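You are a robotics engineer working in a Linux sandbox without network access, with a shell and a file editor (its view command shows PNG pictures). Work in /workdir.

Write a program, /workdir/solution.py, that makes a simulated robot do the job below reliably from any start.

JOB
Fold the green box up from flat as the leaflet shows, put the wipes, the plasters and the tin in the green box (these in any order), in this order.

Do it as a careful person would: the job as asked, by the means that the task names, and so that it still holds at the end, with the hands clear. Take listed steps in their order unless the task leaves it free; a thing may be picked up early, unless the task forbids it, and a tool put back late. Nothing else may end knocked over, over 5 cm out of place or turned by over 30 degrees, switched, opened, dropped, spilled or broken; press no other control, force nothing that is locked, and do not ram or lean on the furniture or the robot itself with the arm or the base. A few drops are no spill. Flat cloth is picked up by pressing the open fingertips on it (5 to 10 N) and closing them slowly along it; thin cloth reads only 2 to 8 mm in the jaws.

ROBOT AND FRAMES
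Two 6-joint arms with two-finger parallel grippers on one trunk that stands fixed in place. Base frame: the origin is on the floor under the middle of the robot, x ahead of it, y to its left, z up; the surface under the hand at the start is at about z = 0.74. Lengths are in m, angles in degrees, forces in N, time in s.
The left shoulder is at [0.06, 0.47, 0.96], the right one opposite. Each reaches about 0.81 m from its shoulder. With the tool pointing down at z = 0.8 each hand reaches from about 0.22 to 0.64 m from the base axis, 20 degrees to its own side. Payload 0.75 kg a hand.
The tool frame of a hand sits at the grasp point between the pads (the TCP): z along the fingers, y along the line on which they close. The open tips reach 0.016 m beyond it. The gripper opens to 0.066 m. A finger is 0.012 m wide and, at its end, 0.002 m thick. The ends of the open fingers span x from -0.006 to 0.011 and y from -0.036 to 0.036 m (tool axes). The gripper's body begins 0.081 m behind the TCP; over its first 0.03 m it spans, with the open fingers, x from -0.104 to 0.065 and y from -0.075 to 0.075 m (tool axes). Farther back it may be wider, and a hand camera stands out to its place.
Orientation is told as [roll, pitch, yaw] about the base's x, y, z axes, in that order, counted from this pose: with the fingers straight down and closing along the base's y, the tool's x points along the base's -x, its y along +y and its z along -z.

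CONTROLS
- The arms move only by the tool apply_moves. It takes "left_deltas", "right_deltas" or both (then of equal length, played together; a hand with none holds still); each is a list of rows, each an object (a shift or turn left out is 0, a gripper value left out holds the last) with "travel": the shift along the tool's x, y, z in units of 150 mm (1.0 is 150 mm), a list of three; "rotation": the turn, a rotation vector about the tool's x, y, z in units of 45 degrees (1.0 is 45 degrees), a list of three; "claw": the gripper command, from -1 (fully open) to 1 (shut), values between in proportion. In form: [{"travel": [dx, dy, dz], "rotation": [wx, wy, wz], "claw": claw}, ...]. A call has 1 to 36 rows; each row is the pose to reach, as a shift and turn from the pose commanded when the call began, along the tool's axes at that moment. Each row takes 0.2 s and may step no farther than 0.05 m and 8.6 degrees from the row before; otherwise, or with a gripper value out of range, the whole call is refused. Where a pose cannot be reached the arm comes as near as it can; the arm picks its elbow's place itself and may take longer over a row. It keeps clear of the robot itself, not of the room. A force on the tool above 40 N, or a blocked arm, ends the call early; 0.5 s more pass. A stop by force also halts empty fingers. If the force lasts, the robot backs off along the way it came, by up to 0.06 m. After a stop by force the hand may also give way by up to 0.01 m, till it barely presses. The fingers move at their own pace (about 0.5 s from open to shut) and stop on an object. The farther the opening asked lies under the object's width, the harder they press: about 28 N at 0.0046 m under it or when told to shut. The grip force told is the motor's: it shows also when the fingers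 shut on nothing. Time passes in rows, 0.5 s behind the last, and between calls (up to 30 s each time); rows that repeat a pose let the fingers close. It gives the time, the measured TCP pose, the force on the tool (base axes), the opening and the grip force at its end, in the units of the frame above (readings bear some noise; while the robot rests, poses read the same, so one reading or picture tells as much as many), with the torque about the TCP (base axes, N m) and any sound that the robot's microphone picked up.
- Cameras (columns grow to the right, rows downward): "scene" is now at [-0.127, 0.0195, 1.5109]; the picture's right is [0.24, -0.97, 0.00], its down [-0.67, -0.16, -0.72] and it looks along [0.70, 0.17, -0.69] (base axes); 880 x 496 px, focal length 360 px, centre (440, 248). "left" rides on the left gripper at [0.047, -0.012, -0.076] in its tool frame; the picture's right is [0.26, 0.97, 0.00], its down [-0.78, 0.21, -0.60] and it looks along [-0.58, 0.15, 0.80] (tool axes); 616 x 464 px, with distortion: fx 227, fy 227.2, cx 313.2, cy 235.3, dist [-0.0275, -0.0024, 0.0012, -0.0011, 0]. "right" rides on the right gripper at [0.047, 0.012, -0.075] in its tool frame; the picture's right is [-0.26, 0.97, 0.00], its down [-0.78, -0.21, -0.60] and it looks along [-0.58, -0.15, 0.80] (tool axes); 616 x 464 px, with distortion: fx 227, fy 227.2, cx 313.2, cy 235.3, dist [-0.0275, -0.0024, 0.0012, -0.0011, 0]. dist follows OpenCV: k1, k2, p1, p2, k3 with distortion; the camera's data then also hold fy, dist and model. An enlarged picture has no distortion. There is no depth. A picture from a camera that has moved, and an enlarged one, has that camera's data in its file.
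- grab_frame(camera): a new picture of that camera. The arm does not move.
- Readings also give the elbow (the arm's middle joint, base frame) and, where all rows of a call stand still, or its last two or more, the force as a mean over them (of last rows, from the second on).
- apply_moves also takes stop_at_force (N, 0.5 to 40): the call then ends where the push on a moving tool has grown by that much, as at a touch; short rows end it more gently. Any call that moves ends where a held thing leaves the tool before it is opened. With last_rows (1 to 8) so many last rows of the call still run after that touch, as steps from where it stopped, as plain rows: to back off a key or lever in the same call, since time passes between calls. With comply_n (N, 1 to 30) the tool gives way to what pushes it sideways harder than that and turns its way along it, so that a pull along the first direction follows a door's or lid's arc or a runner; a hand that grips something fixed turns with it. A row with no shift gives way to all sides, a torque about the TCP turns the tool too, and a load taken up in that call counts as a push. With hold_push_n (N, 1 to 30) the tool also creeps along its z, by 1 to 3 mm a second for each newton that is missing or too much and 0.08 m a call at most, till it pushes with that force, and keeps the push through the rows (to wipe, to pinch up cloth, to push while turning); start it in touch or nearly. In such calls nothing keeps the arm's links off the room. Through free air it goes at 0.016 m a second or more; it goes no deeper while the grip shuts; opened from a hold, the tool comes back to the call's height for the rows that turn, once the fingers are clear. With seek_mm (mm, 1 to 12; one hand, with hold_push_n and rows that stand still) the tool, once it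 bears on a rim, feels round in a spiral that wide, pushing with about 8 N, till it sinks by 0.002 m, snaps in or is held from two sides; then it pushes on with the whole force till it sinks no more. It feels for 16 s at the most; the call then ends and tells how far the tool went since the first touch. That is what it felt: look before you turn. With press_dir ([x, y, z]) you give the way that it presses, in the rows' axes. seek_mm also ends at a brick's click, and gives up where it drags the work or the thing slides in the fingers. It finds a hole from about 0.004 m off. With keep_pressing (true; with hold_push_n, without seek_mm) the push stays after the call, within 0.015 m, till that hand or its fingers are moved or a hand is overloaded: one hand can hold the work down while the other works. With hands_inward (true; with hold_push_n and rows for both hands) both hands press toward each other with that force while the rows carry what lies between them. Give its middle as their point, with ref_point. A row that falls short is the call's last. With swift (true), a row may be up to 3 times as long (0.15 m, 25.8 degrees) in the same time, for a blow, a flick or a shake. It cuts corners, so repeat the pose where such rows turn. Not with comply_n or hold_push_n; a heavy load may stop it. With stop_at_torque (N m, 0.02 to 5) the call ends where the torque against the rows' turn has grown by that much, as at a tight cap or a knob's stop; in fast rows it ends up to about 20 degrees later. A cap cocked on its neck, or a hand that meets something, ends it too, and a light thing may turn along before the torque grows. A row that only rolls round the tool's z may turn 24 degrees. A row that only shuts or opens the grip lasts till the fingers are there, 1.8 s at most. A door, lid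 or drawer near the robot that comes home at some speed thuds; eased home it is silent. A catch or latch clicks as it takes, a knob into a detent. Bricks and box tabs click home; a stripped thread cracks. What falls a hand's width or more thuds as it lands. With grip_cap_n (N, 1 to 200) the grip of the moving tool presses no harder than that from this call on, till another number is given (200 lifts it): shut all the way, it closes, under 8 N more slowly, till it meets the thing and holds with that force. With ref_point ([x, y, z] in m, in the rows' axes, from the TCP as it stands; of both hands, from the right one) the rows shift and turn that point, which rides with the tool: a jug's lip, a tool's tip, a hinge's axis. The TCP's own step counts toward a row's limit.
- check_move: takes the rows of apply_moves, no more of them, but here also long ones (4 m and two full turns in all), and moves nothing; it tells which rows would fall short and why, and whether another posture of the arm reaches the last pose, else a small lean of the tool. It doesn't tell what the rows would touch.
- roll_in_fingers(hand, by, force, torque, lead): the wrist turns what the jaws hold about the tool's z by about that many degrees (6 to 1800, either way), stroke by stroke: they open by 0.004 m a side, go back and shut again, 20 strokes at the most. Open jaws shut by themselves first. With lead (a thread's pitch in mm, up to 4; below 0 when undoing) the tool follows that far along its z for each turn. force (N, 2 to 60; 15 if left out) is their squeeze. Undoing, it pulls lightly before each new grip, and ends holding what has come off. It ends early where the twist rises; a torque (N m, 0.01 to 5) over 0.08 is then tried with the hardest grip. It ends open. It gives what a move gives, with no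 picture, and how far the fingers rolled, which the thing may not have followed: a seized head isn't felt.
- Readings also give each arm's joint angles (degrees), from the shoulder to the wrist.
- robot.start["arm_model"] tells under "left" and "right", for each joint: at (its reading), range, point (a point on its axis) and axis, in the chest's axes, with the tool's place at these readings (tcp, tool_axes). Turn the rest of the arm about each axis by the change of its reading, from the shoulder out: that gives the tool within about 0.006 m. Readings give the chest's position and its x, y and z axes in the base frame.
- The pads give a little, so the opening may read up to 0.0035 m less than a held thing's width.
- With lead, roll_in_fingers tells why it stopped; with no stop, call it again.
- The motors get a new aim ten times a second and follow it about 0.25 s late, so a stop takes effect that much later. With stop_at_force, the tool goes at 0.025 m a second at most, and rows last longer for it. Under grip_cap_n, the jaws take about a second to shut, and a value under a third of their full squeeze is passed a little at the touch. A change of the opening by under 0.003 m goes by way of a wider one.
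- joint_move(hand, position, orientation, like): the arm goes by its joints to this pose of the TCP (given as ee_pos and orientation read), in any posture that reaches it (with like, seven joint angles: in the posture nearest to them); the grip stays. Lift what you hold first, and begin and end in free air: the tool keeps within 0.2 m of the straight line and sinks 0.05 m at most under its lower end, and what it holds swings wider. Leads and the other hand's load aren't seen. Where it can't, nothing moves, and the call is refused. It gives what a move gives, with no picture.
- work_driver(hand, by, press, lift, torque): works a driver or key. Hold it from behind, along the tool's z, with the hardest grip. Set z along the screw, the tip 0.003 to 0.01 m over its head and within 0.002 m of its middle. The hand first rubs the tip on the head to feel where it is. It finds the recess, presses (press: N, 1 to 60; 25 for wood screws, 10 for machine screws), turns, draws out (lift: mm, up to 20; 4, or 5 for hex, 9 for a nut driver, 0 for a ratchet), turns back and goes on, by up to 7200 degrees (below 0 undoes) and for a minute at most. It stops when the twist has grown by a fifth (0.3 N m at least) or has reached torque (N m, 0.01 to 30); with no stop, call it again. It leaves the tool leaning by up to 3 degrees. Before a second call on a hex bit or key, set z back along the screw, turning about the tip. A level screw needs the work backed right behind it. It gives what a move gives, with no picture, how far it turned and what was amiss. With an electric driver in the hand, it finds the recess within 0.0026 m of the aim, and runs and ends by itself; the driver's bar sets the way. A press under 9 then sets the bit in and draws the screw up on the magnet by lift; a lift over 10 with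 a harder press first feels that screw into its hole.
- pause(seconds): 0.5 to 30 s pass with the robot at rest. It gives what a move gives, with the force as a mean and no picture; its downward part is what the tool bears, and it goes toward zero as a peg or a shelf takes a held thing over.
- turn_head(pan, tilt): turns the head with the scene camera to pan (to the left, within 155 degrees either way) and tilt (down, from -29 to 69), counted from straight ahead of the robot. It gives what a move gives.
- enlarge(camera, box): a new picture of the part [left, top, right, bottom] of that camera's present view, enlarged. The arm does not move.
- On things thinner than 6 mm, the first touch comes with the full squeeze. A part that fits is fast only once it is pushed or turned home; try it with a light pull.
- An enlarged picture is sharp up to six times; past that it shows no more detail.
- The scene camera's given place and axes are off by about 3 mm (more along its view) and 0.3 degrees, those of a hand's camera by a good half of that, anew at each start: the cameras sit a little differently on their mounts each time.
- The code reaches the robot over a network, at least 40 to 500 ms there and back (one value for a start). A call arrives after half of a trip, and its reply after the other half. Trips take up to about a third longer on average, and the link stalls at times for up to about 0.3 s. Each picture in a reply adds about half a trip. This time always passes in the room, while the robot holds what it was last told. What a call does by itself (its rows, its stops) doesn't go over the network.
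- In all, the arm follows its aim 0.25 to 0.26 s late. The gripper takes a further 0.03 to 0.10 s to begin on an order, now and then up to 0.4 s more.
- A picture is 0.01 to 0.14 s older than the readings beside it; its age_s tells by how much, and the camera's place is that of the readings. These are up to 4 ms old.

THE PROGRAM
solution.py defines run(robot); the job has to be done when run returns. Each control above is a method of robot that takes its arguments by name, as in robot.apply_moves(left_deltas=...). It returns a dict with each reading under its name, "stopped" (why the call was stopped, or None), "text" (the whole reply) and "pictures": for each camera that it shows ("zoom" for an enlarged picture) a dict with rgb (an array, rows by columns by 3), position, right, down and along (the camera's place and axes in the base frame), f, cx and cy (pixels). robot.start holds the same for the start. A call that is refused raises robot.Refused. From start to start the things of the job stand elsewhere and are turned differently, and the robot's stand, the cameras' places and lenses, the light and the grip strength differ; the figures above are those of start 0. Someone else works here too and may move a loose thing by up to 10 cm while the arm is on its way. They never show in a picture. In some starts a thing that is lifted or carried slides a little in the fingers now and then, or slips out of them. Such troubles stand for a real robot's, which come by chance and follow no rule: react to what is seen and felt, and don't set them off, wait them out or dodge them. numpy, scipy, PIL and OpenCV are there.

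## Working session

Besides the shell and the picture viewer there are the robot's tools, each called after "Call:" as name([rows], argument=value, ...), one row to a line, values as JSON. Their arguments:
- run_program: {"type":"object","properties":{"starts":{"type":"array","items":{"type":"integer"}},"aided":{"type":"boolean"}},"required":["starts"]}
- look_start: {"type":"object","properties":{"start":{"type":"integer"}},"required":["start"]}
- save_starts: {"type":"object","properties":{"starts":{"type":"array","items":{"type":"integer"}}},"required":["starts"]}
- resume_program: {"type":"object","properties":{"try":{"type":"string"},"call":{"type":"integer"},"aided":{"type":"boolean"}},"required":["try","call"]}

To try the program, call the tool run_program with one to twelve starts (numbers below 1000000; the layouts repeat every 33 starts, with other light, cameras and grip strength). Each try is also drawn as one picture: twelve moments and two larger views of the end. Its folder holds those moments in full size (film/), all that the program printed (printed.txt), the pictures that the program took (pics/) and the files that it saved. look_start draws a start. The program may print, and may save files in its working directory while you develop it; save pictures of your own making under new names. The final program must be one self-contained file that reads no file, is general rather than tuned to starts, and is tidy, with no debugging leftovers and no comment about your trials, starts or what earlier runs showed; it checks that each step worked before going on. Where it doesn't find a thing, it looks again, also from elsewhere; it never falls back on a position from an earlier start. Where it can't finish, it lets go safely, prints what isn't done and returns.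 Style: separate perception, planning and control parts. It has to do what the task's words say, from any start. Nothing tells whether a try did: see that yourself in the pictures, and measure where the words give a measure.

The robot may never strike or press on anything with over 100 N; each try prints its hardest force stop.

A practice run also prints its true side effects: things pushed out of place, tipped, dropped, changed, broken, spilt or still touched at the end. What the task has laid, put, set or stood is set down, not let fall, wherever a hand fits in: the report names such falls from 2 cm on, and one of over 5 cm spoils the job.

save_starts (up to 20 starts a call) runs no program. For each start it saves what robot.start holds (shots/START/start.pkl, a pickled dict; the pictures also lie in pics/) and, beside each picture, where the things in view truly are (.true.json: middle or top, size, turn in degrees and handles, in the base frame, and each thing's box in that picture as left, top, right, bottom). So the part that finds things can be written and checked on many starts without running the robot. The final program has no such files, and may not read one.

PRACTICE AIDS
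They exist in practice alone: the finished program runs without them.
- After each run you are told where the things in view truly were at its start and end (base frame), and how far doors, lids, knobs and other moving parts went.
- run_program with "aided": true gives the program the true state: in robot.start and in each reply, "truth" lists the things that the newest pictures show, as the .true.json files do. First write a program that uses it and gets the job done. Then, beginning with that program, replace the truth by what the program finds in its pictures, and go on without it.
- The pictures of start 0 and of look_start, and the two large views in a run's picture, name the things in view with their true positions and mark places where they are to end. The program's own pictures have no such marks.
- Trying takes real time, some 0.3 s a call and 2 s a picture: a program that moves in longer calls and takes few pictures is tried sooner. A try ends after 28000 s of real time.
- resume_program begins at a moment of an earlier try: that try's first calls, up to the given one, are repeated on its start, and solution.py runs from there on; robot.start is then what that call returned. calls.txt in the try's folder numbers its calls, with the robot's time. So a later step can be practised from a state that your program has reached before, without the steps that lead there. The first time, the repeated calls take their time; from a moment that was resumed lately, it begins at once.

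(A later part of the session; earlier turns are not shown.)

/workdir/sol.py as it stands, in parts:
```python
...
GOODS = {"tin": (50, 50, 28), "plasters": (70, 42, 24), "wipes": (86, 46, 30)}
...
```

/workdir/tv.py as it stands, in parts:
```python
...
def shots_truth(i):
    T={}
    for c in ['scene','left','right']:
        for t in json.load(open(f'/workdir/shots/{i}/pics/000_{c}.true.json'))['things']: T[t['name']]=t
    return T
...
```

Call:
run_program(starts=[1000,1015,22,6], aided=true)

```text
start 1000: the program ran to its end; ended at 138 s after 93 calls; force stops 0; side effects: none; picture: runs/093_start1000/film.png
truly, at the start (base frame, m): green box middle [0.378, -0.051, 0.741], turned -125.0 degrees; wipes middle [0.214, -0.338, 0.762], turned -89.0 degrees; green box inside top [0.381, -0.053, 0.743], turned -125.0 degrees; plasters middle [0.294, -0.331, 0.759], turned -86.0 degrees; tin middle [0.374, -0.325, 0.761], turned -85.0 degrees; green box front wall middle [0.304, 0.002, 0.741], turned to 0.0 degrees (shut 90.0, open 0.0); green box right front ear middle [0.235, -0.099, 0.741], turned to 0.0 degrees (shut 90.0, open 0.0); green box left front ear middle [0.376, 0.101, 0.741], turned to 0.0 degrees (shut 90.0, open 0.0); green box right outer wall middle [0.304, -0.155, 0.741], turned to 0.0 degrees (shut 90.0, open 0.0); green box right wall top middle [0.286, -0.181, 0.741], turned to 0.0 degrees (shut 90.0, open 0.0); green box left outer wall middle [0.452, 0.053, 0.741], turned to 0.0 degrees (shut 90.0, open 0.0); green box back wall middle [0.452, -0.103, 0.741], turned to 0.0 degrees (shut 90.0, open 0.0); green box right inner wall middle [0.267, -0.207, 0.741], turned to 0.0 degrees (shut 90.0, open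 0.0); green box left wall top middle [0.471, 0.08, 0.741], turned to 0.0 degrees (shut 90.0, open 0.0); green box right back ear middle [0.38, -0.202, 0.741], turned to 0.0 degrees (shut 90.0, open 0.0); green box left inner wall middle [0.489, 0.106, 0.741], turned to 0.0 degrees (shut 90.0, open 0.0)
truly, at the end (base frame, m): green box middle [0.378, -0.051, 0.741], turned -125.0 degrees; wipes middle [0.214, -0.338, 0.762], turned -89.0 degrees; green box inside top [0.381, -0.053, 0.743], turned -125.0 degrees; plasters middle [0.275, -0.049, 0.755], turned -85.0 degrees; tin middle [0.37, -0.171, 0.757], turned -86.0 degrees; small bamboo board middle [0.299, -0.331, 0.743], turned -85.0 degrees; green box right inner wall middle [0.267, -0.207, 0.742], turned to -0.0 degrees (shut 90.0, open 0.0); green box right wall top middle [0.286, -0.181, 0.742], turned to -0.0 degrees (shut 90.0, open 0.0); green box right outer wall middle [0.304, -0.155, 0.742], turned to 0.1 degrees (shut 90.0, open 0.0); green box right back ear middle [0.38, -0.202, 0.742], turned to 0.1 degrees (shut 90.0, open 0.0); green box right front ear middle [0.235, -0.099, 0.742], turned to 0.0 degrees (shut 90.0, open 0.0); orange t-shirt middle [0.537, -0.331, 0.792], its own corners (two of the hem, then the upper outer ends) [[0.646, -0.306, 0.795], [0.644, -0.381, 0.79], [0.566, -0.399, 0.791], [0.567, -0.267, 0.793]], the middle of its top edge [0.648, -0.328, 0.791], 28% lying open; folded blue t-shirt middle [0.545, -0.342, 0.771], turned -89.0 degrees; folded blue t-shirt middle [0.555, -0.338, 0.75], turned -91.0 degrees; teal-banded bottle middle [0.215, 0.74, 0.785], turned 0.0 degrees; black-banded bottle middle [0.145, 0.715, 0.785], turned 0.0 degrees
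truly, parts that move: green box front wall turns from 90 (shut) to 0 (open) degrees: 0 at the start, 0 to 0 on the way, -0 at the end; green box right front ear turns from 90 (shut) to 0 (open) degrees: 0 at the start, 0 to 0 on the way, 0 at the end; green box left front ear turns from 90 (shut) to 0 (open) degrees: 0 at the start, 0 to 0 on the way, -0 at the end; green box right outer wall turns from 90 (shut) to 0 (open) degrees: 0 at the start, 0 to 0.1 on the way, 0.1 at the end; green box right wall top turns from 90 (shut) to 0 (open) degrees: 0 at the start, 0 to 0 on the way, -0 at the end; green box left outer wall turns from 90 (shut) to 0 (open) degrees: 0 at the start, 0 to 0 on the way, -0 at the end; green box back wall turns from 90 (shut) to 0 (open) degrees: 0 at the start, 0 to 0.1 on the way, 0.1 at the end; green box right inner wall turns from 90 (shut) to 0 (open) degrees: 0 at the start, 0 to 0 on the way, -0 at the end
Interrupted wipes a pose was not reached
Interrupted wipes a pose was not reached
END 93 t137 (378,-51,-125)

start 1015: the program ran to its end; ended at 141 s after 103 calls; force stops 0; side effects: gift wipes on the floor; gift wipes was dropped, not set down; wipes was let fall 70 cm into its place; picture: runs/093_start1015/film.png
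truly, at the start (base frame, m): green box middle [0.339, 0.281, 0.741], turned -53.0 degrees; wipes middle [0.507, -0.059, 0.762], turned -50.0 degrees; green box inside top [0.343, 0.283, 0.743], turned -53.0 degrees; plasters middle [0.565, -0.004, 0.759], turned -46.0 degrees; tin middle [0.622, 0.051, 0.761], turned -46.0 degrees; green box right front ear middle [0.341, 0.129, 0.741], turned to 0.0 degrees (shut 90.0, open 0.0); green box right inner wall middle [0.454, 0.127, 0.741], turned to 0.0 degrees (shut 90.0, open 0.0); small bamboo board middle [0.568, 0.0, 0.743], turned -46.0 degrees; green box right wall top middle [0.435, 0.152, 0.741], turned to 0.0 degrees (shut 90.0, open 0.0); green box right outer wall middle [0.415, 0.178, 0.741], turned to 0.0 degrees (shut 90.0, open 0.0); green box front wall middle [0.267, 0.226, 0.741], turned to 0.0 degrees (shut 90.0, open 0.0); green box back wall middle [0.412, 0.335, 0.741], turned to 0.0 degrees (shut 90.0, open 0.0); green box left outer wall middle [0.263, 0.383, 0.741], turned to 0.0 degrees (shut 90.0, open 0.0); green box left front ear middle [0.195, 0.326, 0.741], turned to 0.0 degrees (shut 90.0, open 0.0); green box right back ear middle [0.484, 0.236, 0.741], turned to 0.0 degrees (shut 90.0, open 0.0); green box left wall top middle [0.244, 0.409, 0.741], turned to 0.0 degrees (shut 90.0, open 0.0)
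truly, at the end (base frame, m): green box middle [0.339, 0.28, 0.741], turned -53.0 degrees; wipes middle [0.306, -0.111, 0.015], turned -48.0 degrees; green box inside top [0.343, 0.283, 0.743], turned -53.0 degrees; plasters middle [0.394, 0.191, 0.755], turned -46.0 degrees; tin middle [0.392, 0.041, 0.754], turned -46.0 degrees; green box right front ear middle [0.341, 0.129, 0.742], turned to 0.0 degrees (shut 90.0, open 0.0); green box right inner wall middle [0.454, 0.127, 0.742], turned to -0.0 degrees (shut 90.0, open 0.0); small bamboo board middle [0.568, 0.0, 0.743], turned -46.0 degrees; green box right outer wall middle [0.415, 0.178, 0.742], turned to 0.0 degrees (shut 90.0, open 0.0); green box front wall middle [0.267, 0.226, 0.741], turned to 0.0 degrees (shut 90.0, open 0.0); green box right back ear middle [0.484, 0.236, 0.742], turned to 0.0 degrees (shut 90.0, open 0.0)
truly, parts that move: green box right front ear turns from 90 (shut) to 0 (open) degrees: 0 at the start, 0 to 0 on the way, 0 at the end; green box right inner wall turns from 90 (shut) to 0 (open) degrees: 0 at the start, 0 to 0 on the way, -0 at the end; green box right wall top turns from 90 (shut) to 0 (open) degrees: 0 at the start, 0 to 0 on the way, 0 at the end; green box right outer wall turns from 90 (shut) to 0 (open) degrees: 0 at the start, 0 to 0 on the way, 0 at the end; green box front wall turns from 90 (shut) to 0 (open) degrees: 0 at the start, 0 to 0 on the way, 0 at the end; green box back wall turns from 90 (shut) to 0 (open) degrees: 0 at the start, 0 to 0 on the way, 0 at the end; green box left outer wall turns from 90 (shut) to 0 (open) degrees: 0 at the start, 0 to 0 on the way, -0 at the end; green box left front ear turns from 90 (shut) to 0 (open)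 degrees: 0 at the start, 0 to 0 on the way, 0 at the end
END 103 t141 (339,280,-53)

start 22: the program ran to its end; ended at 147 s after 102 calls; force stops 0; side effects: gift wipes on the floor; gift wipes was dropped, not set down; wipes was let fall 69 cm into its place; picture: runs/093_start22/film.png
truly, at the start (base frame, m): green box middle [0.297, 0.245, 0.741], turned -31.0 degrees; wipes middle [0.471, -0.099, 0.762], turned -47.0 degrees; green box inside top [0.299, 0.249, 0.743], turned -31.0 degrees; plasters middle [0.526, -0.042, 0.759], turned -44.0 degrees; tin middle [0.582, 0.016, 0.761], turned -44.0 degrees; green box right front ear middle [0.356, 0.106, 0.741], turned to 0.0 degrees (shut 90.0, open 0.0); small bamboo board middle [0.53, -0.038, 0.743], turned -44.0 degrees; green box back wall middle [0.344, 0.323, 0.741], turned to 0.0 degrees (shut 90.0, open 0.0); green box right outer wall middle [0.407, 0.18, 0.741], turned to 0.0 degrees (shut 90.0, open 0.0); green box right back ear middle [0.448, 0.259, 0.741], turned to 0.0 degrees (shut 90.0, open 0.0); green box right inner wall middle [0.462, 0.147, 0.741], turned to 0.0 degrees (shut 90.0, open 0.0); green box right wall top middle [0.434, 0.163, 0.741], turned to 0.0 degrees (shut 90.0, open 0.0); green box front wall middle [0.251, 0.168, 0.741], turned to 0.0 degrees (shut 90.0, open 0.0); green box left back ear middle [0.238, 0.385, 0.741], turned to 0.0 degrees (shut 90.0, open 0.0); green box left outer wall middle [0.188, 0.311, 0.741], turned to 0.0 degrees (shut 90.0, open 0.0); green box left wall top middle [0.16, 0.327, 0.741], turned to 0.0 degrees (shut 90.0, open 0.0)
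truly, at the end (base frame, m): green box middle [0.299, 0.244, 0.741], turned -31.0 degrees; wipes middle [0.279, -0.198, 0.015], turned -47.0 degrees; green box inside top [0.301, 0.247, 0.743], turned -31.0 degrees; plasters middle [0.428, 0.225, 0.755], turned -44.0 degrees; tin middle [0.373, 0.014, 0.754], turned -43.0 degrees; box leaflet middle [0.434, 0.618, 0.873], turned -47.0 degrees; small bamboo board middle [0.53, -0.038, 0.743], turned -44.0 degrees; green box right front ear middle [0.358, 0.105, 0.742], turned to 0.0 degrees (shut 90.0, open 0.0); green box left back ear middle [0.241, 0.383, 0.742], turned to 0.0 degrees (shut 90.0, open 0.0); green box front wall middle [0.253, 0.166, 0.741], turned to -0.0 degrees (shut 90.0, open 0.0); green box back wall middle [0.346, 0.322, 0.742], turned to 0.0 degrees (shut 90.0, open 0.0); green box left outer wall middle [0.19, 0.31, 0.742], turned to 0.0 degrees (shut 90.0, open 0.0); green box left inner wall middle [0.135, 0.343, 0.742], turned to -0.0 degrees (shut 90.0, open 0.0); green box right inner wall middle [0.464, 0.145, 0.742], turned to -0.0 degrees (shut 90.0, open 0.0); green box right wall top middle [0.436, 0.162, 0.742], turned to 0.1 degrees (shut 90.0, open 0.0); green box right outer wall middle [0.409, 0.178, 0.742], turned to 0.0 degrees (shut 90.0, open 0.0)
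truly, parts that move: green box right front ear turns from 90 (shut) to 0 (open) degrees: 0 at the start, 0 to 0 on the way, 0 at the end; green box back wall turns from 90 (shut) to 0 (open) degrees: 0 at the start, 0 to 0 on the way, 0 at the end; green box right outer wall turns from 90 (shut) to 0 (open) degrees: 0 at the start, 0 to 0 on the way, 0 at the end; green box right back ear turns from 90 (shut) to 0 (open) degrees: 0 at the start, 0 to 0 on the way, 0 at the end; green box right inner wall turns from 90 (shut) to 0 (open) degrees: 0 at the start, 0 to 0 on the way, -0 at the end; green box right wall top turns from 90 (shut) to 0 (open) degrees: 0 at the start, 0 to 0.1 on the way, 0.1 at the end; green box front wall turns from 90 (shut) to 0 (open) degrees: 0 at the start, 0 to 0 on the way, -0 at the end; green box left back ear turns from 90 (shut) to 0 (open) degrees: 0 at the start, 0 to 0 on the way, 0 at the end
END 102 t146 (299,244,-31)

start 6: the program ran to its end; ended at 127 s after 82 calls; force stops 0; side effects: gift plasters on the floor; gift plasters was dropped, not set down; plasters was let fall 72 cm into its place; picture: runs/093_start6/film.png
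truly, at the start (base frame, m): green box middle [0.51, 0.05, 0.741], turned -92.0 degrees; wipes middle [0.353, -0.259, 0.762], turned -96.0 degrees; green box inside top [0.514, 0.049, 0.743], turned -92.0 degrees; plasters middle [0.433, -0.262, 0.759], turned -93.0 degrees; tin middle [0.513, -0.266, 0.761], turned -92.0 degrees; green box front wall middle [0.42, 0.053, 0.741], turned to 0.0 degrees (shut 90.0, open 0.0); green box left front ear middle [0.426, 0.175, 0.741], turned to 0.0 degrees (shut 90.0, open 0.0); green box right front ear middle [0.417, -0.069, 0.741], turned to 0.0 degrees (shut 90.0, open 0.0); green box left outer wall middle [0.515, 0.177, 0.741], turned to 0.0 degrees (shut 90.0, open 0.0); green box left wall top middle [0.516, 0.209, 0.741], turned to 0.0 degrees (shut 90.0, open 0.0); green box left inner wall middle [0.517, 0.241, 0.741], turned to 0.0 degrees (shut 90.0, open 0.0); green box right outer wall middle [0.506, -0.078, 0.741], turned to 0.0 degrees (shut 90.0, open 0.0); green box right wall top middle [0.504, -0.11, 0.741], turned to 0.0 degrees (shut 90.0, open 0.0); green box back wall middle [0.601, 0.046, 0.741], turned to 0.0 degrees (shut 90.0, open 0.0); green box left back ear middle [0.604, 0.169, 0.741], turned to 0.0 degrees (shut 90.0, open 0.0); green box right inner wall middle [0.503, -0.142, 0.741], turned to 0.0 degrees (shut 90.0, open 0.0)
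truly, at the end (base frame, m): green box middle [0.51, 0.05, 0.742], turned -92.0 degrees; wipes middle [0.31, 0.04, 0.755], turned -96.0 degrees; green box inside top [0.514, 0.049, 0.743], turned -92.0 degrees; plasters middle [0.32, -0.141, 0.012], turned 126.0 degrees; tin middle [0.432, -0.109, 0.757], turned -93.0 degrees; green box front wall middle [0.42, 0.053, 0.742], turned to 0.0 degrees (shut 90.0, open 0.0); green box right front ear middle [0.417, -0.069, 0.742], turned to -0.0 degrees (shut 90.0, open 0.0); green box left front ear middle [0.426, 0.175, 0.742], turned to 0.0 degrees (shut 90.0, open 0.0); green box right outer wall middle [0.506, -0.078, 0.742], turned to -0.0 degrees (shut 90.0, open 0.0); green box left outer wall middle [0.515, 0.177, 0.742], turned to 0.0 degrees (shut 90.0, open 0.0); green box right wall top middle [0.504, -0.11, 0.741], turned to 0.0 degrees (shut 90.0, open 0.0); green box left wall top middle [0.516, 0.209, 0.742], turned to 0.0 degrees (shut 90.0, open 0.0); green box right inner wall middle [0.503, -0.142, 0.742], turned to 0.1 degrees (shut 90.0, open 0.0); green box left inner wall middle [0.517, 0.241, 0.742], turned to 0.0 degrees (shut 90.0, open 0.0); green box back wall middle [0.601, 0.046, 0.742], turned to -0.0 degrees (shut 90.0, open 0.0); green box right back ear middle [0.595, -0.076, 0.742], turned to -0.0 degrees (shut 90.0, open 0.0)
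truly, parts that move: green box front wall turns from 90 (shut) to 0 (open) degrees: 0 at the start, 0 to 0 on the way, 0 at the end; green box left front ear turns from 90 (shut) to 0 (open) degrees: 0 at the start, 0 to 0 on the way, 0 at the end; green box right front ear turns from 90 (shut) to 0 (open) degrees: 0 at the start, 0 to 0 on the way, -0 at the end; green box left outer wall turns from 90 (shut) to 0 (open) degrees: 0 at the start, 0 to 0 on the way, 0 at the end; green box left wall top turns from 90 (shut) to 0 (open) degrees: 0 at the start, 0 to 0 on the way, 0 at the end; green box left inner wall turns from 90 (shut) to 0 (open) degrees: 0 at the start, 0 to 0 on the way, 0 at the end; green box right outer wall turns from 90 (shut) to 0 (open) degrees: 0 at the start, 0 to 0 on the way, -0 at the end; green box right wall top turns from 90 (shut) to 0 (open) degrees: 0 at the start, 0 to 0 on the way, 0 at the end
END 82 t127 (510,50,-92)
```

```bash
cd /workdir; for s in 1000 1015 22 6; do echo == $s; grep -v "^   see\|^   find\|^$" runs/093_start$s/log.txt | cut -c1-420; done
```

```text
== 1000
19 t15 pick tin [ 377. -328.  758.] right spin0 p0 r0 w66 q [ 24.  23. 120.   0.  36.  23.] [ 24.   9. 116.   0.  54.  23.]
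  15 s  calibrating the right arm
  calib right [ 0.4  0.  -0.2 -2.3 -1.2 -1.8 -2.6  1.7  2.5  0.   0.1  0.1]
 . 32 r w66.1 g0 F2,1,-1 (378,-51,-125) 
 . 33 r w66.1 g0 F2,1,-2
   rest 34 tin r 1.00 [ 1.2  0.  -0.2] y+0
 . 35 r w66.1 g0 F-0,0,2
   rest 36 tin r 1.00 [ 1.2 -0.4  0.5] y+0
 . 37 r w66.1 g0 F0,-1,1
 . 38 r w66.1 g0 F-1,0,1
 . 39 r w66.1 g0 F2,1,-2
 . 40 r w66.1 g0 F0,0,2
 . 41 r w48.8 g23 F-0,1,4
 . 42 r w48.8 g22 F1,1,-2
  picked tin w48.8 [ 1. -0. -2.]
51 t72 pick plasters [ 297. -334.  755.] right spin0 p0 r0 w60 q [ 29.  15. 137.   2.  29. -63.] [ 29.  -3. 133.   2.  51. -63.]
 . 52 r w59.6 g0 F2,1,-0
 . 53 r w59.6 g0 F2,2,-1
   rest 54 plasters r 1.00 [ 2.7 -0.4 -2.8] y+0
 . 55 r w59.6 g0 F0,-0,1
   rest 56 plasters r 1.00 [ 2.7 -0.5 -2.2] y+1
 . 57 r w59.6 g0 F-0,0,2
 . 58 r w59.6 g0 F1,0,1
 . 59 r w40.2 g22 F-0,-1,3
 . 60 r w40.2 g22 F1,-0,-3
  picked plasters w40.2 [-1.  3. -3.]
71 t104 pick wipes [ 216. -340.  758.] right spin0 p0 r0 w64 q [ 39.   8. 152.   2.  22. -50.] [ 39. -15. 146.   2.  50. -50.]
 . 72 r w64.3 g0 F0,3,-0
 . 73 r w64.3 g0 F1,0,-0
   rest 74 wipes r 0.87 [ 1.9 -0.5 -1.2] y+1
  !! 75 [('right hand out of reach, approached as far as the arm can', "row 2 (row 2: the arm would meet the robot's body; short by 0.019 m and 0.0 degrees)")]
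 . 75 r w64.3 g0 F0,0,2
  !! refused 76 it found no way there; nothing moved
Interrupted wipes a pose was not reached
83 t118 pick wipes [ 216. -340.  758.] right spin180 p0 r0 w64 q [ 37.   7. 153.   2.  21. 129.] [ 37. -16. 147.   2.  50. 129.]
 . 84 r w64.3 g0 F0,1,1
 . 85 r w64.3 g0 F-0,1,-2
   rest 86 wipes r 0.66 [ 1.6  1.2 -2.4] y-0
   rest 87 wipes s 0.73 [ 2.6 -2.6 -3.8] y+0
  !! 88 [('right hand out of reach, approached as far as the arm can', "row 2 (row 2: the arm would meet the robot's body; short by 0.018 m and 0.0 degrees)")]
 . 88 r w64.3 g0 F0,-0,2
Interrupted wipes a pose was not reached
END 93 t137 (378,-51,-125) 
== 1015
14 t5 pick tin [629.  52. 758.] left spin150 p42 r0 w66 q [  38.   64.   51.  -15.   24. -159.] [  39.   47.   63.  -14.   28. -161.]
   5 s  calibrating the left arm
  calib left [ 0.5  0.2 -0.3 -2.7 -2.2 -2.  -4.4 -1.9  0.5  0.2 -0.1 -0.2]
 . 27 l w66.1 g0 F-3,2,0 (339,281,-53) 
 . 28 l w66.1 g0 F-2,2,1
   rest 29 tin l 1.00 [ 8.   1.5 -0.8] y+0
 . 30 l w66.1 g0 F-2,2,1
   rest 31 tin l 1.00 [8.2 1.7 0.5] y+0
 . 32 l w66.1 g0 F-2,2,1
 . 33 l w66.1 g0 F-4,3,2
 . 34 l w47.7 g20 F-1,-0,1
 . 35 l w47.7 g20 F4,-3,-2
  picked tin w47.7 [-10.   4. -12.]
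45 t55 pick plasters [574.  -2. 755.] left spin180 p-42 r0 w60 q [41. 62. 53. 10. 25. -8.] [40. 46. 65. 10. 30. -7.]
 . 46 l w60.2 g0 F-3,2,0
 . 47 l w60.2 g0 F-2,3,1
 . 48 l w60.2 g0 F1,-1,0
   rest 49 plasters l 1.00 [ 7.   0.2 -2.2] y-0
 . 50 l w60.2 g0 F-2,3,1
   rest 51 plasters l 1.00 [ 6.5  0.1 -1.1] y-0
 . 52 l w60.2 g0 F-3,2,1
 . 53 l w60.2 g0 F-4,2,1
 . 54 l w40.5 g19 F1,-1,1
 . 55 l w40.5 g18 F4,-3,-1
  picked plasters w40.5 [ 7. -5. -9.]
66 t89 pick wipes [516. -58. 759.] left spin180 p-42 r0 w64 q [48. 62. 53.  4. 25.  1.] [48. 46. 65.  4. 29.  1.]
 . 67 l w64.1 g0 F-3,3,0 (339,280,-53)
 . 68 l w64.1 g0 F-3,3,1
   rest 69 wipes l 1.00 [ 8.4 -1.5 -2.1] y-0
 . 70 l w64.1 g0 F-2,2,1
   rest 71 wipes l 0.20 [-44.7 -46.3  -2.4] y-1
   rest 72 wipes s 0.13 [-31.6 -49.7  -2. ] y-17
 . 73 l w64.1 g0 F3,-3,-1
  no approach
 . 78 l w64.1 g0 F1,0,1
84 t108 pick wipes [563.  -0. 758.] left spin180 p-42 r0 w64 q [ 41.  61.  57.  15.  24. -15.] [ 40.  44.  68.  14.  29. -13.]
 . 85 l w64.1 g0 F-3,2,0
 . 86 l w64.1 g0 F-3,2,0
   rest 87 wipes l 1.00 [ 8.3 -1.5 -2.4] y+0
 . 88 l w64.1 g0 F-3,1,1
   rest 89 wipes l 1.00 [ 6.7 -0.3 -1.3] y+1
 . 90 l w64.1 g0 F-3,2,2
 . 91 l w64.1 g0 F-3,3,0
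 . 92 l w64.1 g0 F2,-3,-1
 . 93 l w64.1 g0 F-3,3,1
 . 94 l w44.8 g19 F-2,2,0
 . 95 l w44.8 g19 F4,-3,-2
  picked wipes w44.8 [  6.  -5. -13.]
  !! 102 [('heard', 'thud')]
END 103 t141 (339,280,-53) 
== 22
14 t6 pick tin [588.  13. 758.] left spin150 p42 r0 w66 q [  43.   62.   55.  -20.   23. -153.] [  44.   46.   66.  -18.   28. -155.]
   6 s  calibrating the left arm
  calib left [-0.1  0.1 -0.2  0.6 -0.3  2.7 -0.7 -1.3  1.1  0.  -0.   0. ]
 . 24 l w66.1 g0 F-3,4,1 (297,245,-31) 
 . 25 l w66.1 g0 F2,-5,-1
   rest 26 tin l 1.00 [-0.7 -4.8 -2.1] y+0
 . 27 l w66.1 g0 F-3,4,0
   rest 28 tin l 1.00 [-2.7 -3.9  0.4] y+0
 . 29 l w66.1 g0 F-3,3,1
 . 30 l w66.1 g0 F-3,3,1
 . 31 l w66.1 g0 F-3,3,2
 . 32 l w48.0 g19 F1,-1,-0
 . 33 l w48.0 g19 F3,-4,-2
  picked tin w48.0 [-6. -4. -8.]
45 t55 pick plasters [534. -46. 756.] left spin180 p-42 r0 w60 q [48. 62. 53. -9. 23.  9.] [49. 46. 65. -8. 28.  8.]
 . 46 l w60.3 g0 F-3,4,0
 . 47 l w60.3 g0 F2,-4,0
   rest 48 plasters l 1.00 [ 4.7 -5.6 -1.4] y-0
 . 49 l w60.3 g0 F-3,2,2
   rest 50 plasters l 1.00 [ 3.7 -4.9 -0.1] y+0
 . 51 l w60.3 g0 F-3,4,0
 . 52 l w60.3 g0 F2,-2,-1
 . 53 l w60.3 g0 F4,-4,-2
 . 54 l w60.3 g0 F-3,3,2
 . 55 l w40.1 g20 F-4,4,1
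 . 56 l w40.1 g20 F4,-4,-0
  picked plasters w40.1 [10.  3. -9.]
69 t91 pick wipes [ 478. -104.  759.] right spin0 p0 r0 w64 q [ 42.  54.  58.   0.  67. -92.] [ 42.  47.  53.   0.  80. -92.]
  91 s  calibrating the right arm
  calib right [-0.3  0.1  0.1  0.5  1.8 -2.6  5.9 -4.8  2.4 -0.  -0.  -0.1]
 . 84 r w65.8 g0 F2,2,-1 (299,244,-31)
 . 85 r w65.8 g0 F0,1,0
   rest 86 wipes r 1.00 [ 0.2 -3.3 -2.1] y-0
 . 87 r w65.8 g0 F0,0,2
   rest 88 wipes r 1.00 [ 0.5 -4.1 -0.6] y-0
 . 89 r w65.8 g0 F0,1,1
 . 90 r w65.8 g0 F1,-0,2
 . 91 r w44.9 g19 F1,0,3
 . 92 r w44.9 g20 F1,2,-3
  picked wipes w44.9 [-3. -3. -5.]
  !! 101 [('heard', 'thud')]
END 102 t146 (299,244,-31) 
== 6
14 t6 pick tin [ 514. -269.  758.] right spin0 p0 r0 w66 q [24. 43. 80.  0. 57. 24.] [24. 34. 76.  0. 70. 24.]
   6 s  calibrating the right arm
  calib right [-0.2  0.1  0.1  0.9  1.5 -0.6  5.  -2.2  0.8 -0.1 -0.1 -0.1]
 . 27 r w65.9 g0 F0,-1,-0 (510,50,-92) 
 . 28 r w65.9 g0 F-5,-2,-1
   rest 29 tin r 1.00 [-0.2 -1.6 -0.5] y+0
 . 30 r w65.9 g0 F1,-0,1
   rest 31 tin r 1.00 [-0.6 -1.5  0.6] y+0
 . 32 r w65.9 g0 F-2,-1,1
 . 33 r w65.9 g0 F0,0,1
 . 34 r w48.6 g22 F-0,-0,9
 . 35 r w48.6 g22 F0,0,-2
  picked tin w48.6 [-1.  1. -3.]
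44 t64 pick plasters [ 434. -265.  756.] right spin0 p0 r0 w60 q [ 30.  32. 102.  -1.  44. -57.] [ 30.  21.  98.  -1.  59. -57.]
 . 45 r w59.7 g0 F3,2,-1
 . 46 r w59.7 g0 F4,2,-0
   rest 47 plasters r 1.00 [-0.5 -1.  -1.9] y+0
 . 48 r w59.7 g0 F0,0,1
   rest 49 plasters r 1.00 [-0.7 -0.7 -1.5] y+0
 . 50 r w59.7 g0 F0,0,0
 . 51 r w59.7 g0 F1,1,0
 . 52 r w40.3 g20 F-1,-2,5
 . 53 r w40.3 g20 F-0,-0,-1
  picked plasters w40.3 [-0. -1. -3.]
  !! 59 [('heard', 'thud')]
63 t93 pick wipes [ 353. -261.  759.] right spin0 p0 r0 w64 q [ 37.  24. 118.  -1.  36. -47.] [ 37.  11. 114.  -1.  53. -47.]
 . 64 r w64.3 g0 F3,1,-0
 . 65 r w64.3 g0 F1,2,1
   rest 66 wipes r 1.00 [-0.7 -0.6 -0.8] y+0
 . 67 r w64.3 g0 F1,0,1
   rest 68 wipes r 1.00 [-0.5 -0.5 -0.6] y-0
 . 69 r w64.3 g0 F0,0,1
 . 70 r w64.3 g0 F1,0,1
 . 71 r w44.4 g20 F1,1,6
 . 72 r w44.4 g21 F0,0,-2
  picked wipes w44.4 [-1. -1. -5.]
END 82 t127 (510,50,-92) 
```

```bash
cd /workdir; awk '$2>655 && $2<960' runs/092_start1015/calls.txt | grep -n "grab_frame" | awk '{printf "%s@%s ",$1,$2}'; echo; ls runs/092_start1015/pics | grep png | tail -120 | tr '\n' ' '; python3 - <<'E'
from tv import *
for i in range(33):
    T=shots_truth(i); print(i,*['%s(%.0f,%.0f,%.0f)'%(n[0],*np.array(T[n]['centre'][:2])*1000,T[n]['yaw']) for n in GOODS], end=' | ' if i%2==0 else '\n')
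E
cat tile.py | head -20
```

```text
6:426@664.1 8:428@664.8 10:430@665.6 13:433@666.8 18:438@677.7 20:440@679.4 34:454@703.2 37:457@707.4 38:458@707.8 42:462@717.0 44:464@718.8 52:472@734.9 53:473@735.3 74:494@773.3 77:497@777.6 78:498@778.1 82:502@787.6 84:504@789.3 92:512@805.3 93:513@805.7 111:531@840.7 114:534@845.0 115:535@845.4 119:539@854.9 121:541@856.6 129:549@872.8 130:550@873.3 151:571@910.9 154:574@915.4 155:575@915.8 159:579@925.5 169:589@936.5 170:590@936.9 175:595@951.4 177:597@953.0 
345_zoom.png 346_right.png 349_zoom.png 350_right.png 352_zoom.png 353_right.png 356_zoom.png 357_left.png 358_right.png 378_zoom.png 379_left.png 380_right.png 405_zoom.png 406_left.png 407_right.png 412_zoom.png 413_left.png 421_zoom.png 422_left.png 425_zoom.png 426_left.png 427_right.png 436_zoom.png 437_left.png 438_right.png 466_zoom.png 467_left.png 468_right.png 474_zoom.png 475_scene.png 476_zoom.png 477_scene.png 478_zoom.png 479_scene.png 480_zoom.png 481_zoom.png 482_scene.png 483_zoom.png 487_left.png 489_left.png 504_scene.png 505_zoom.png 507_left.png 508_scene.png 509_zoom.png 512_left.png 514_left.png 521_zoom.png 522_left.png 523_left.png 545_scene.png 546_zoom.png 548_left.png 549_scene.png 550_zoom.png 553_left.png 555_left.png 562_zoom.png 563_left.png 564_left.png 583_scene.png 584_zoom.png 586_left.png 587_scene.png 588_zoom.png 591_left.png 593_left.png 600_zoom.png 601_left.png 602_left.png 624_scene.png 625_zoom.png 627_left.png 628_scene.png 629_zoom.png 631_zoom.png 632_left.png 641_zoom.png 642_left.png 643_scene.png 644_zoom.png 648_left.png 650_left.png 658_zoom.png 659_left.png 660_left.png 668_zoom.png 669_left.png 670_left.png 671_scene.png 672_zoom.png 675_left.png 677_left.png 683_zoom.png 684_left.png 685_left.png 693_zoom.png 694_left.png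 695_left.png 696_zoom.png 697_scene.png 698_zoom.png 699_zoom.png 704_right.png 706_right.png 714_zoom.png 715_right.png 716_right.png 723_zoom.png 724_right.png 725_right.png 730_zoom.png 731_scene.png 732_zoom.png 733_scene.png 734_zoom.png 735_scene.png 736_zoom.png 737_zoom.png 738_zoom.png 0 t(530,130,-47) p(471,76,-48) w(413,22,-51) | 1 t(489,26,-45) p(432,-31,-45) w(376,-88,-48)
2 t(426,-143,143) p(474,-79,143) w(522,-15,139) | 3 t(565,27,-42) p(511,-32,-43) w(457,-91,-46)
4 t(527,3,-42) p(474,-57,-42) w(420,-117,-45) | 5 t(557,32,-48) p(498,-22,-48) w(439,-76,-51)
6 t(513,-266,-92) p(433,-262,-93) w(353,-259,-96) | 7 t(418,-280,-82) p(339,-292,-82) w(259,-303,-85)
8 t(558,25,-50) p(497,-26,-50) w(436,-78,-53) | 9 t(555,-36,-42) p(501,-95,-42) w(447,-154,-46)
10 t(374,-325,-85) p(294,-331,-86) w(214,-338,-89) | 11 t(566,22,-58) p(499,-21,-58) w(431,-63,-61)
12 t(588,75,-42) p(534,16,-43) w(480,-43,-46) | 13 t(574,-56,-39) p(523,-118,-39) w(473,-180,-43)
14 t(475,-188,130) p(537,-137,129) w(599,-86,126) | 15 t(570,-248,-92) p(490,-244,-92) w(410,-241,-96)
16 t(532,50,-41) p(480,-11,-41) w(427,-72,-44) | 17 t(550,109,-45) p(493,52,-45) w(437,-4,-48)
18 t(548,30,-47) p(489,-24,-48) w(430,-78,-51) | 19 t(580,-59,-53) p(516,-107,-53) w(453,-155,-56)
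20 t(551,25,-45) p(495,-31,-45) w(438,-88,-49) | 21 t(584,9,-49) p(524,-43,-49) w(464,-96,-52)
22 t(582,16,-44) p(526,-42,-44) w(471,-99,-47) | 23 t(565,-60,-44) p(510,-118,-44) w(454,-176,-47)
24 t(577,-57,-51) p(515,-107,-51) w(453,-158,-54) | 25 t(622,51,-46) p(565,-4,-46) w(507,-59,-50)
26 t(573,-51,-50) p(512,-103,-50) w(451,-155,-53) | 27 t(540,42,-48) p(480,-11,-49) w(420,-64,-52)
28 t(565,-37,-43) p(511,-95,-44) w(456,-154,-47) | 29 t(445,-92,133) p(504,-37,133) w(563,17,129)
30 t(572,-50,-42) p(518,-109,-42) w(464,-169,-46) | 31 t(511,144,-41) p(459,84,-41) w(407,23,-44)
32 t(560,27,-43) p(506,-32,-43) w(451,-91,-46) | import sys,cv2,numpy as np
def tile(ims,cols,scale=1.0,labels=None):
    out=[]
    for i,im in enumerate(ims):
        im=cv2.resize(im,None,fx=scale,fy=scale,interpolation=cv2.INTER_AREA) if scale!=1 else im.copy()
        if labels: cv2.putText(im,str(labels[i]),(5,20),0,0.6,(0,255,255),2)
        out.append(im)
    h=max(i.shape[0] for i in out); w=max(i.shape[1] for i in out)
    rows=(len(out)+cols-1)//cols
    T=np.zeros((rows*h,cols*w,3),np.uint8)
    for i,im in enumerate(out):
        r,c=divmod(i,cols); T[r*h:r*h+im.shape[0],c*w:c*w+im.shape[1]]=im
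    return T
if __name__=='__main__':
    out,cols,scale=sys.argv[1],int(sys.argv[2]),float(sys.argv[3])
    fs=sys.argv[4:]
    cv2.imwrite(out,tile([cv2.imread(f) for f in fs],cols,scale,[f.split('/')[-1][:-4] if 'shots' not in f else f.split('/')[1] for f in fs]))
```

```bash
cd /workdir/runs/092_start1015/pics; python3 ../../../tile.py /workdir/v/a.png 4 0.62 483_zoom.png 487_left.png 489_left.png 509_zoom.png 512_left.png 514_left.png 522_left.png 523_left.png 550_zoom.png 555_left.png 563_left.png 546_zoom.png; cd /workdir; sed -n '438,496p' runs/092_start1015/calls.txt | awk '{printf "%s@%s:%s ",$1,$2,substr($4,1,2)}'
```

```text
438@677.7:gr 439@679.1:ap 440@679.4:gr 441@680.4:ap 442@681.7:ap 443@682.6:jo 444@685.7:ap 445@687.0:ap 446@688.3:ap 447@689.4:ap 448@690.7:ap 449@691.6:ap 450@699.6:ap 451@700.9:ap 452@701.8:jo 453@703.0:tu 454@703.2:gr 455@703.7:en 456@707.2:ap 457@707.4:gr 458@707.8:gr 459@708.2:en 460@715.9:ap 461@716.8:ap 462@717.0:gr 463@718.5:ap 464@718.8:gr 465@719.8:ap 466@721.1:ap 467@722.4:ap 468@724.8:ap 469@732.9:ap 470@734.4:ap 471@734.6:en 472@734.9:gr 473@735.3:gr 474@736.4:ap 475@738.1:ap 476@739.0:ap 477@740.0:ap 478@742.0:ap 479@743.4:ap 480@751.4:ap 481@753.3:ap 482@754.3:ap 483@755.2:ap 484@756.1:ap 485@757.9:ap 486@758.8:ap 487@759.8:ap 488@761.7:ap 489@762.8:ap 490@765.7:ap 491@770.9:ap 492@771.8:jo 493@773.0:tu 494@773.3:gr 495@773.7:en 496@777.4:ap 
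```

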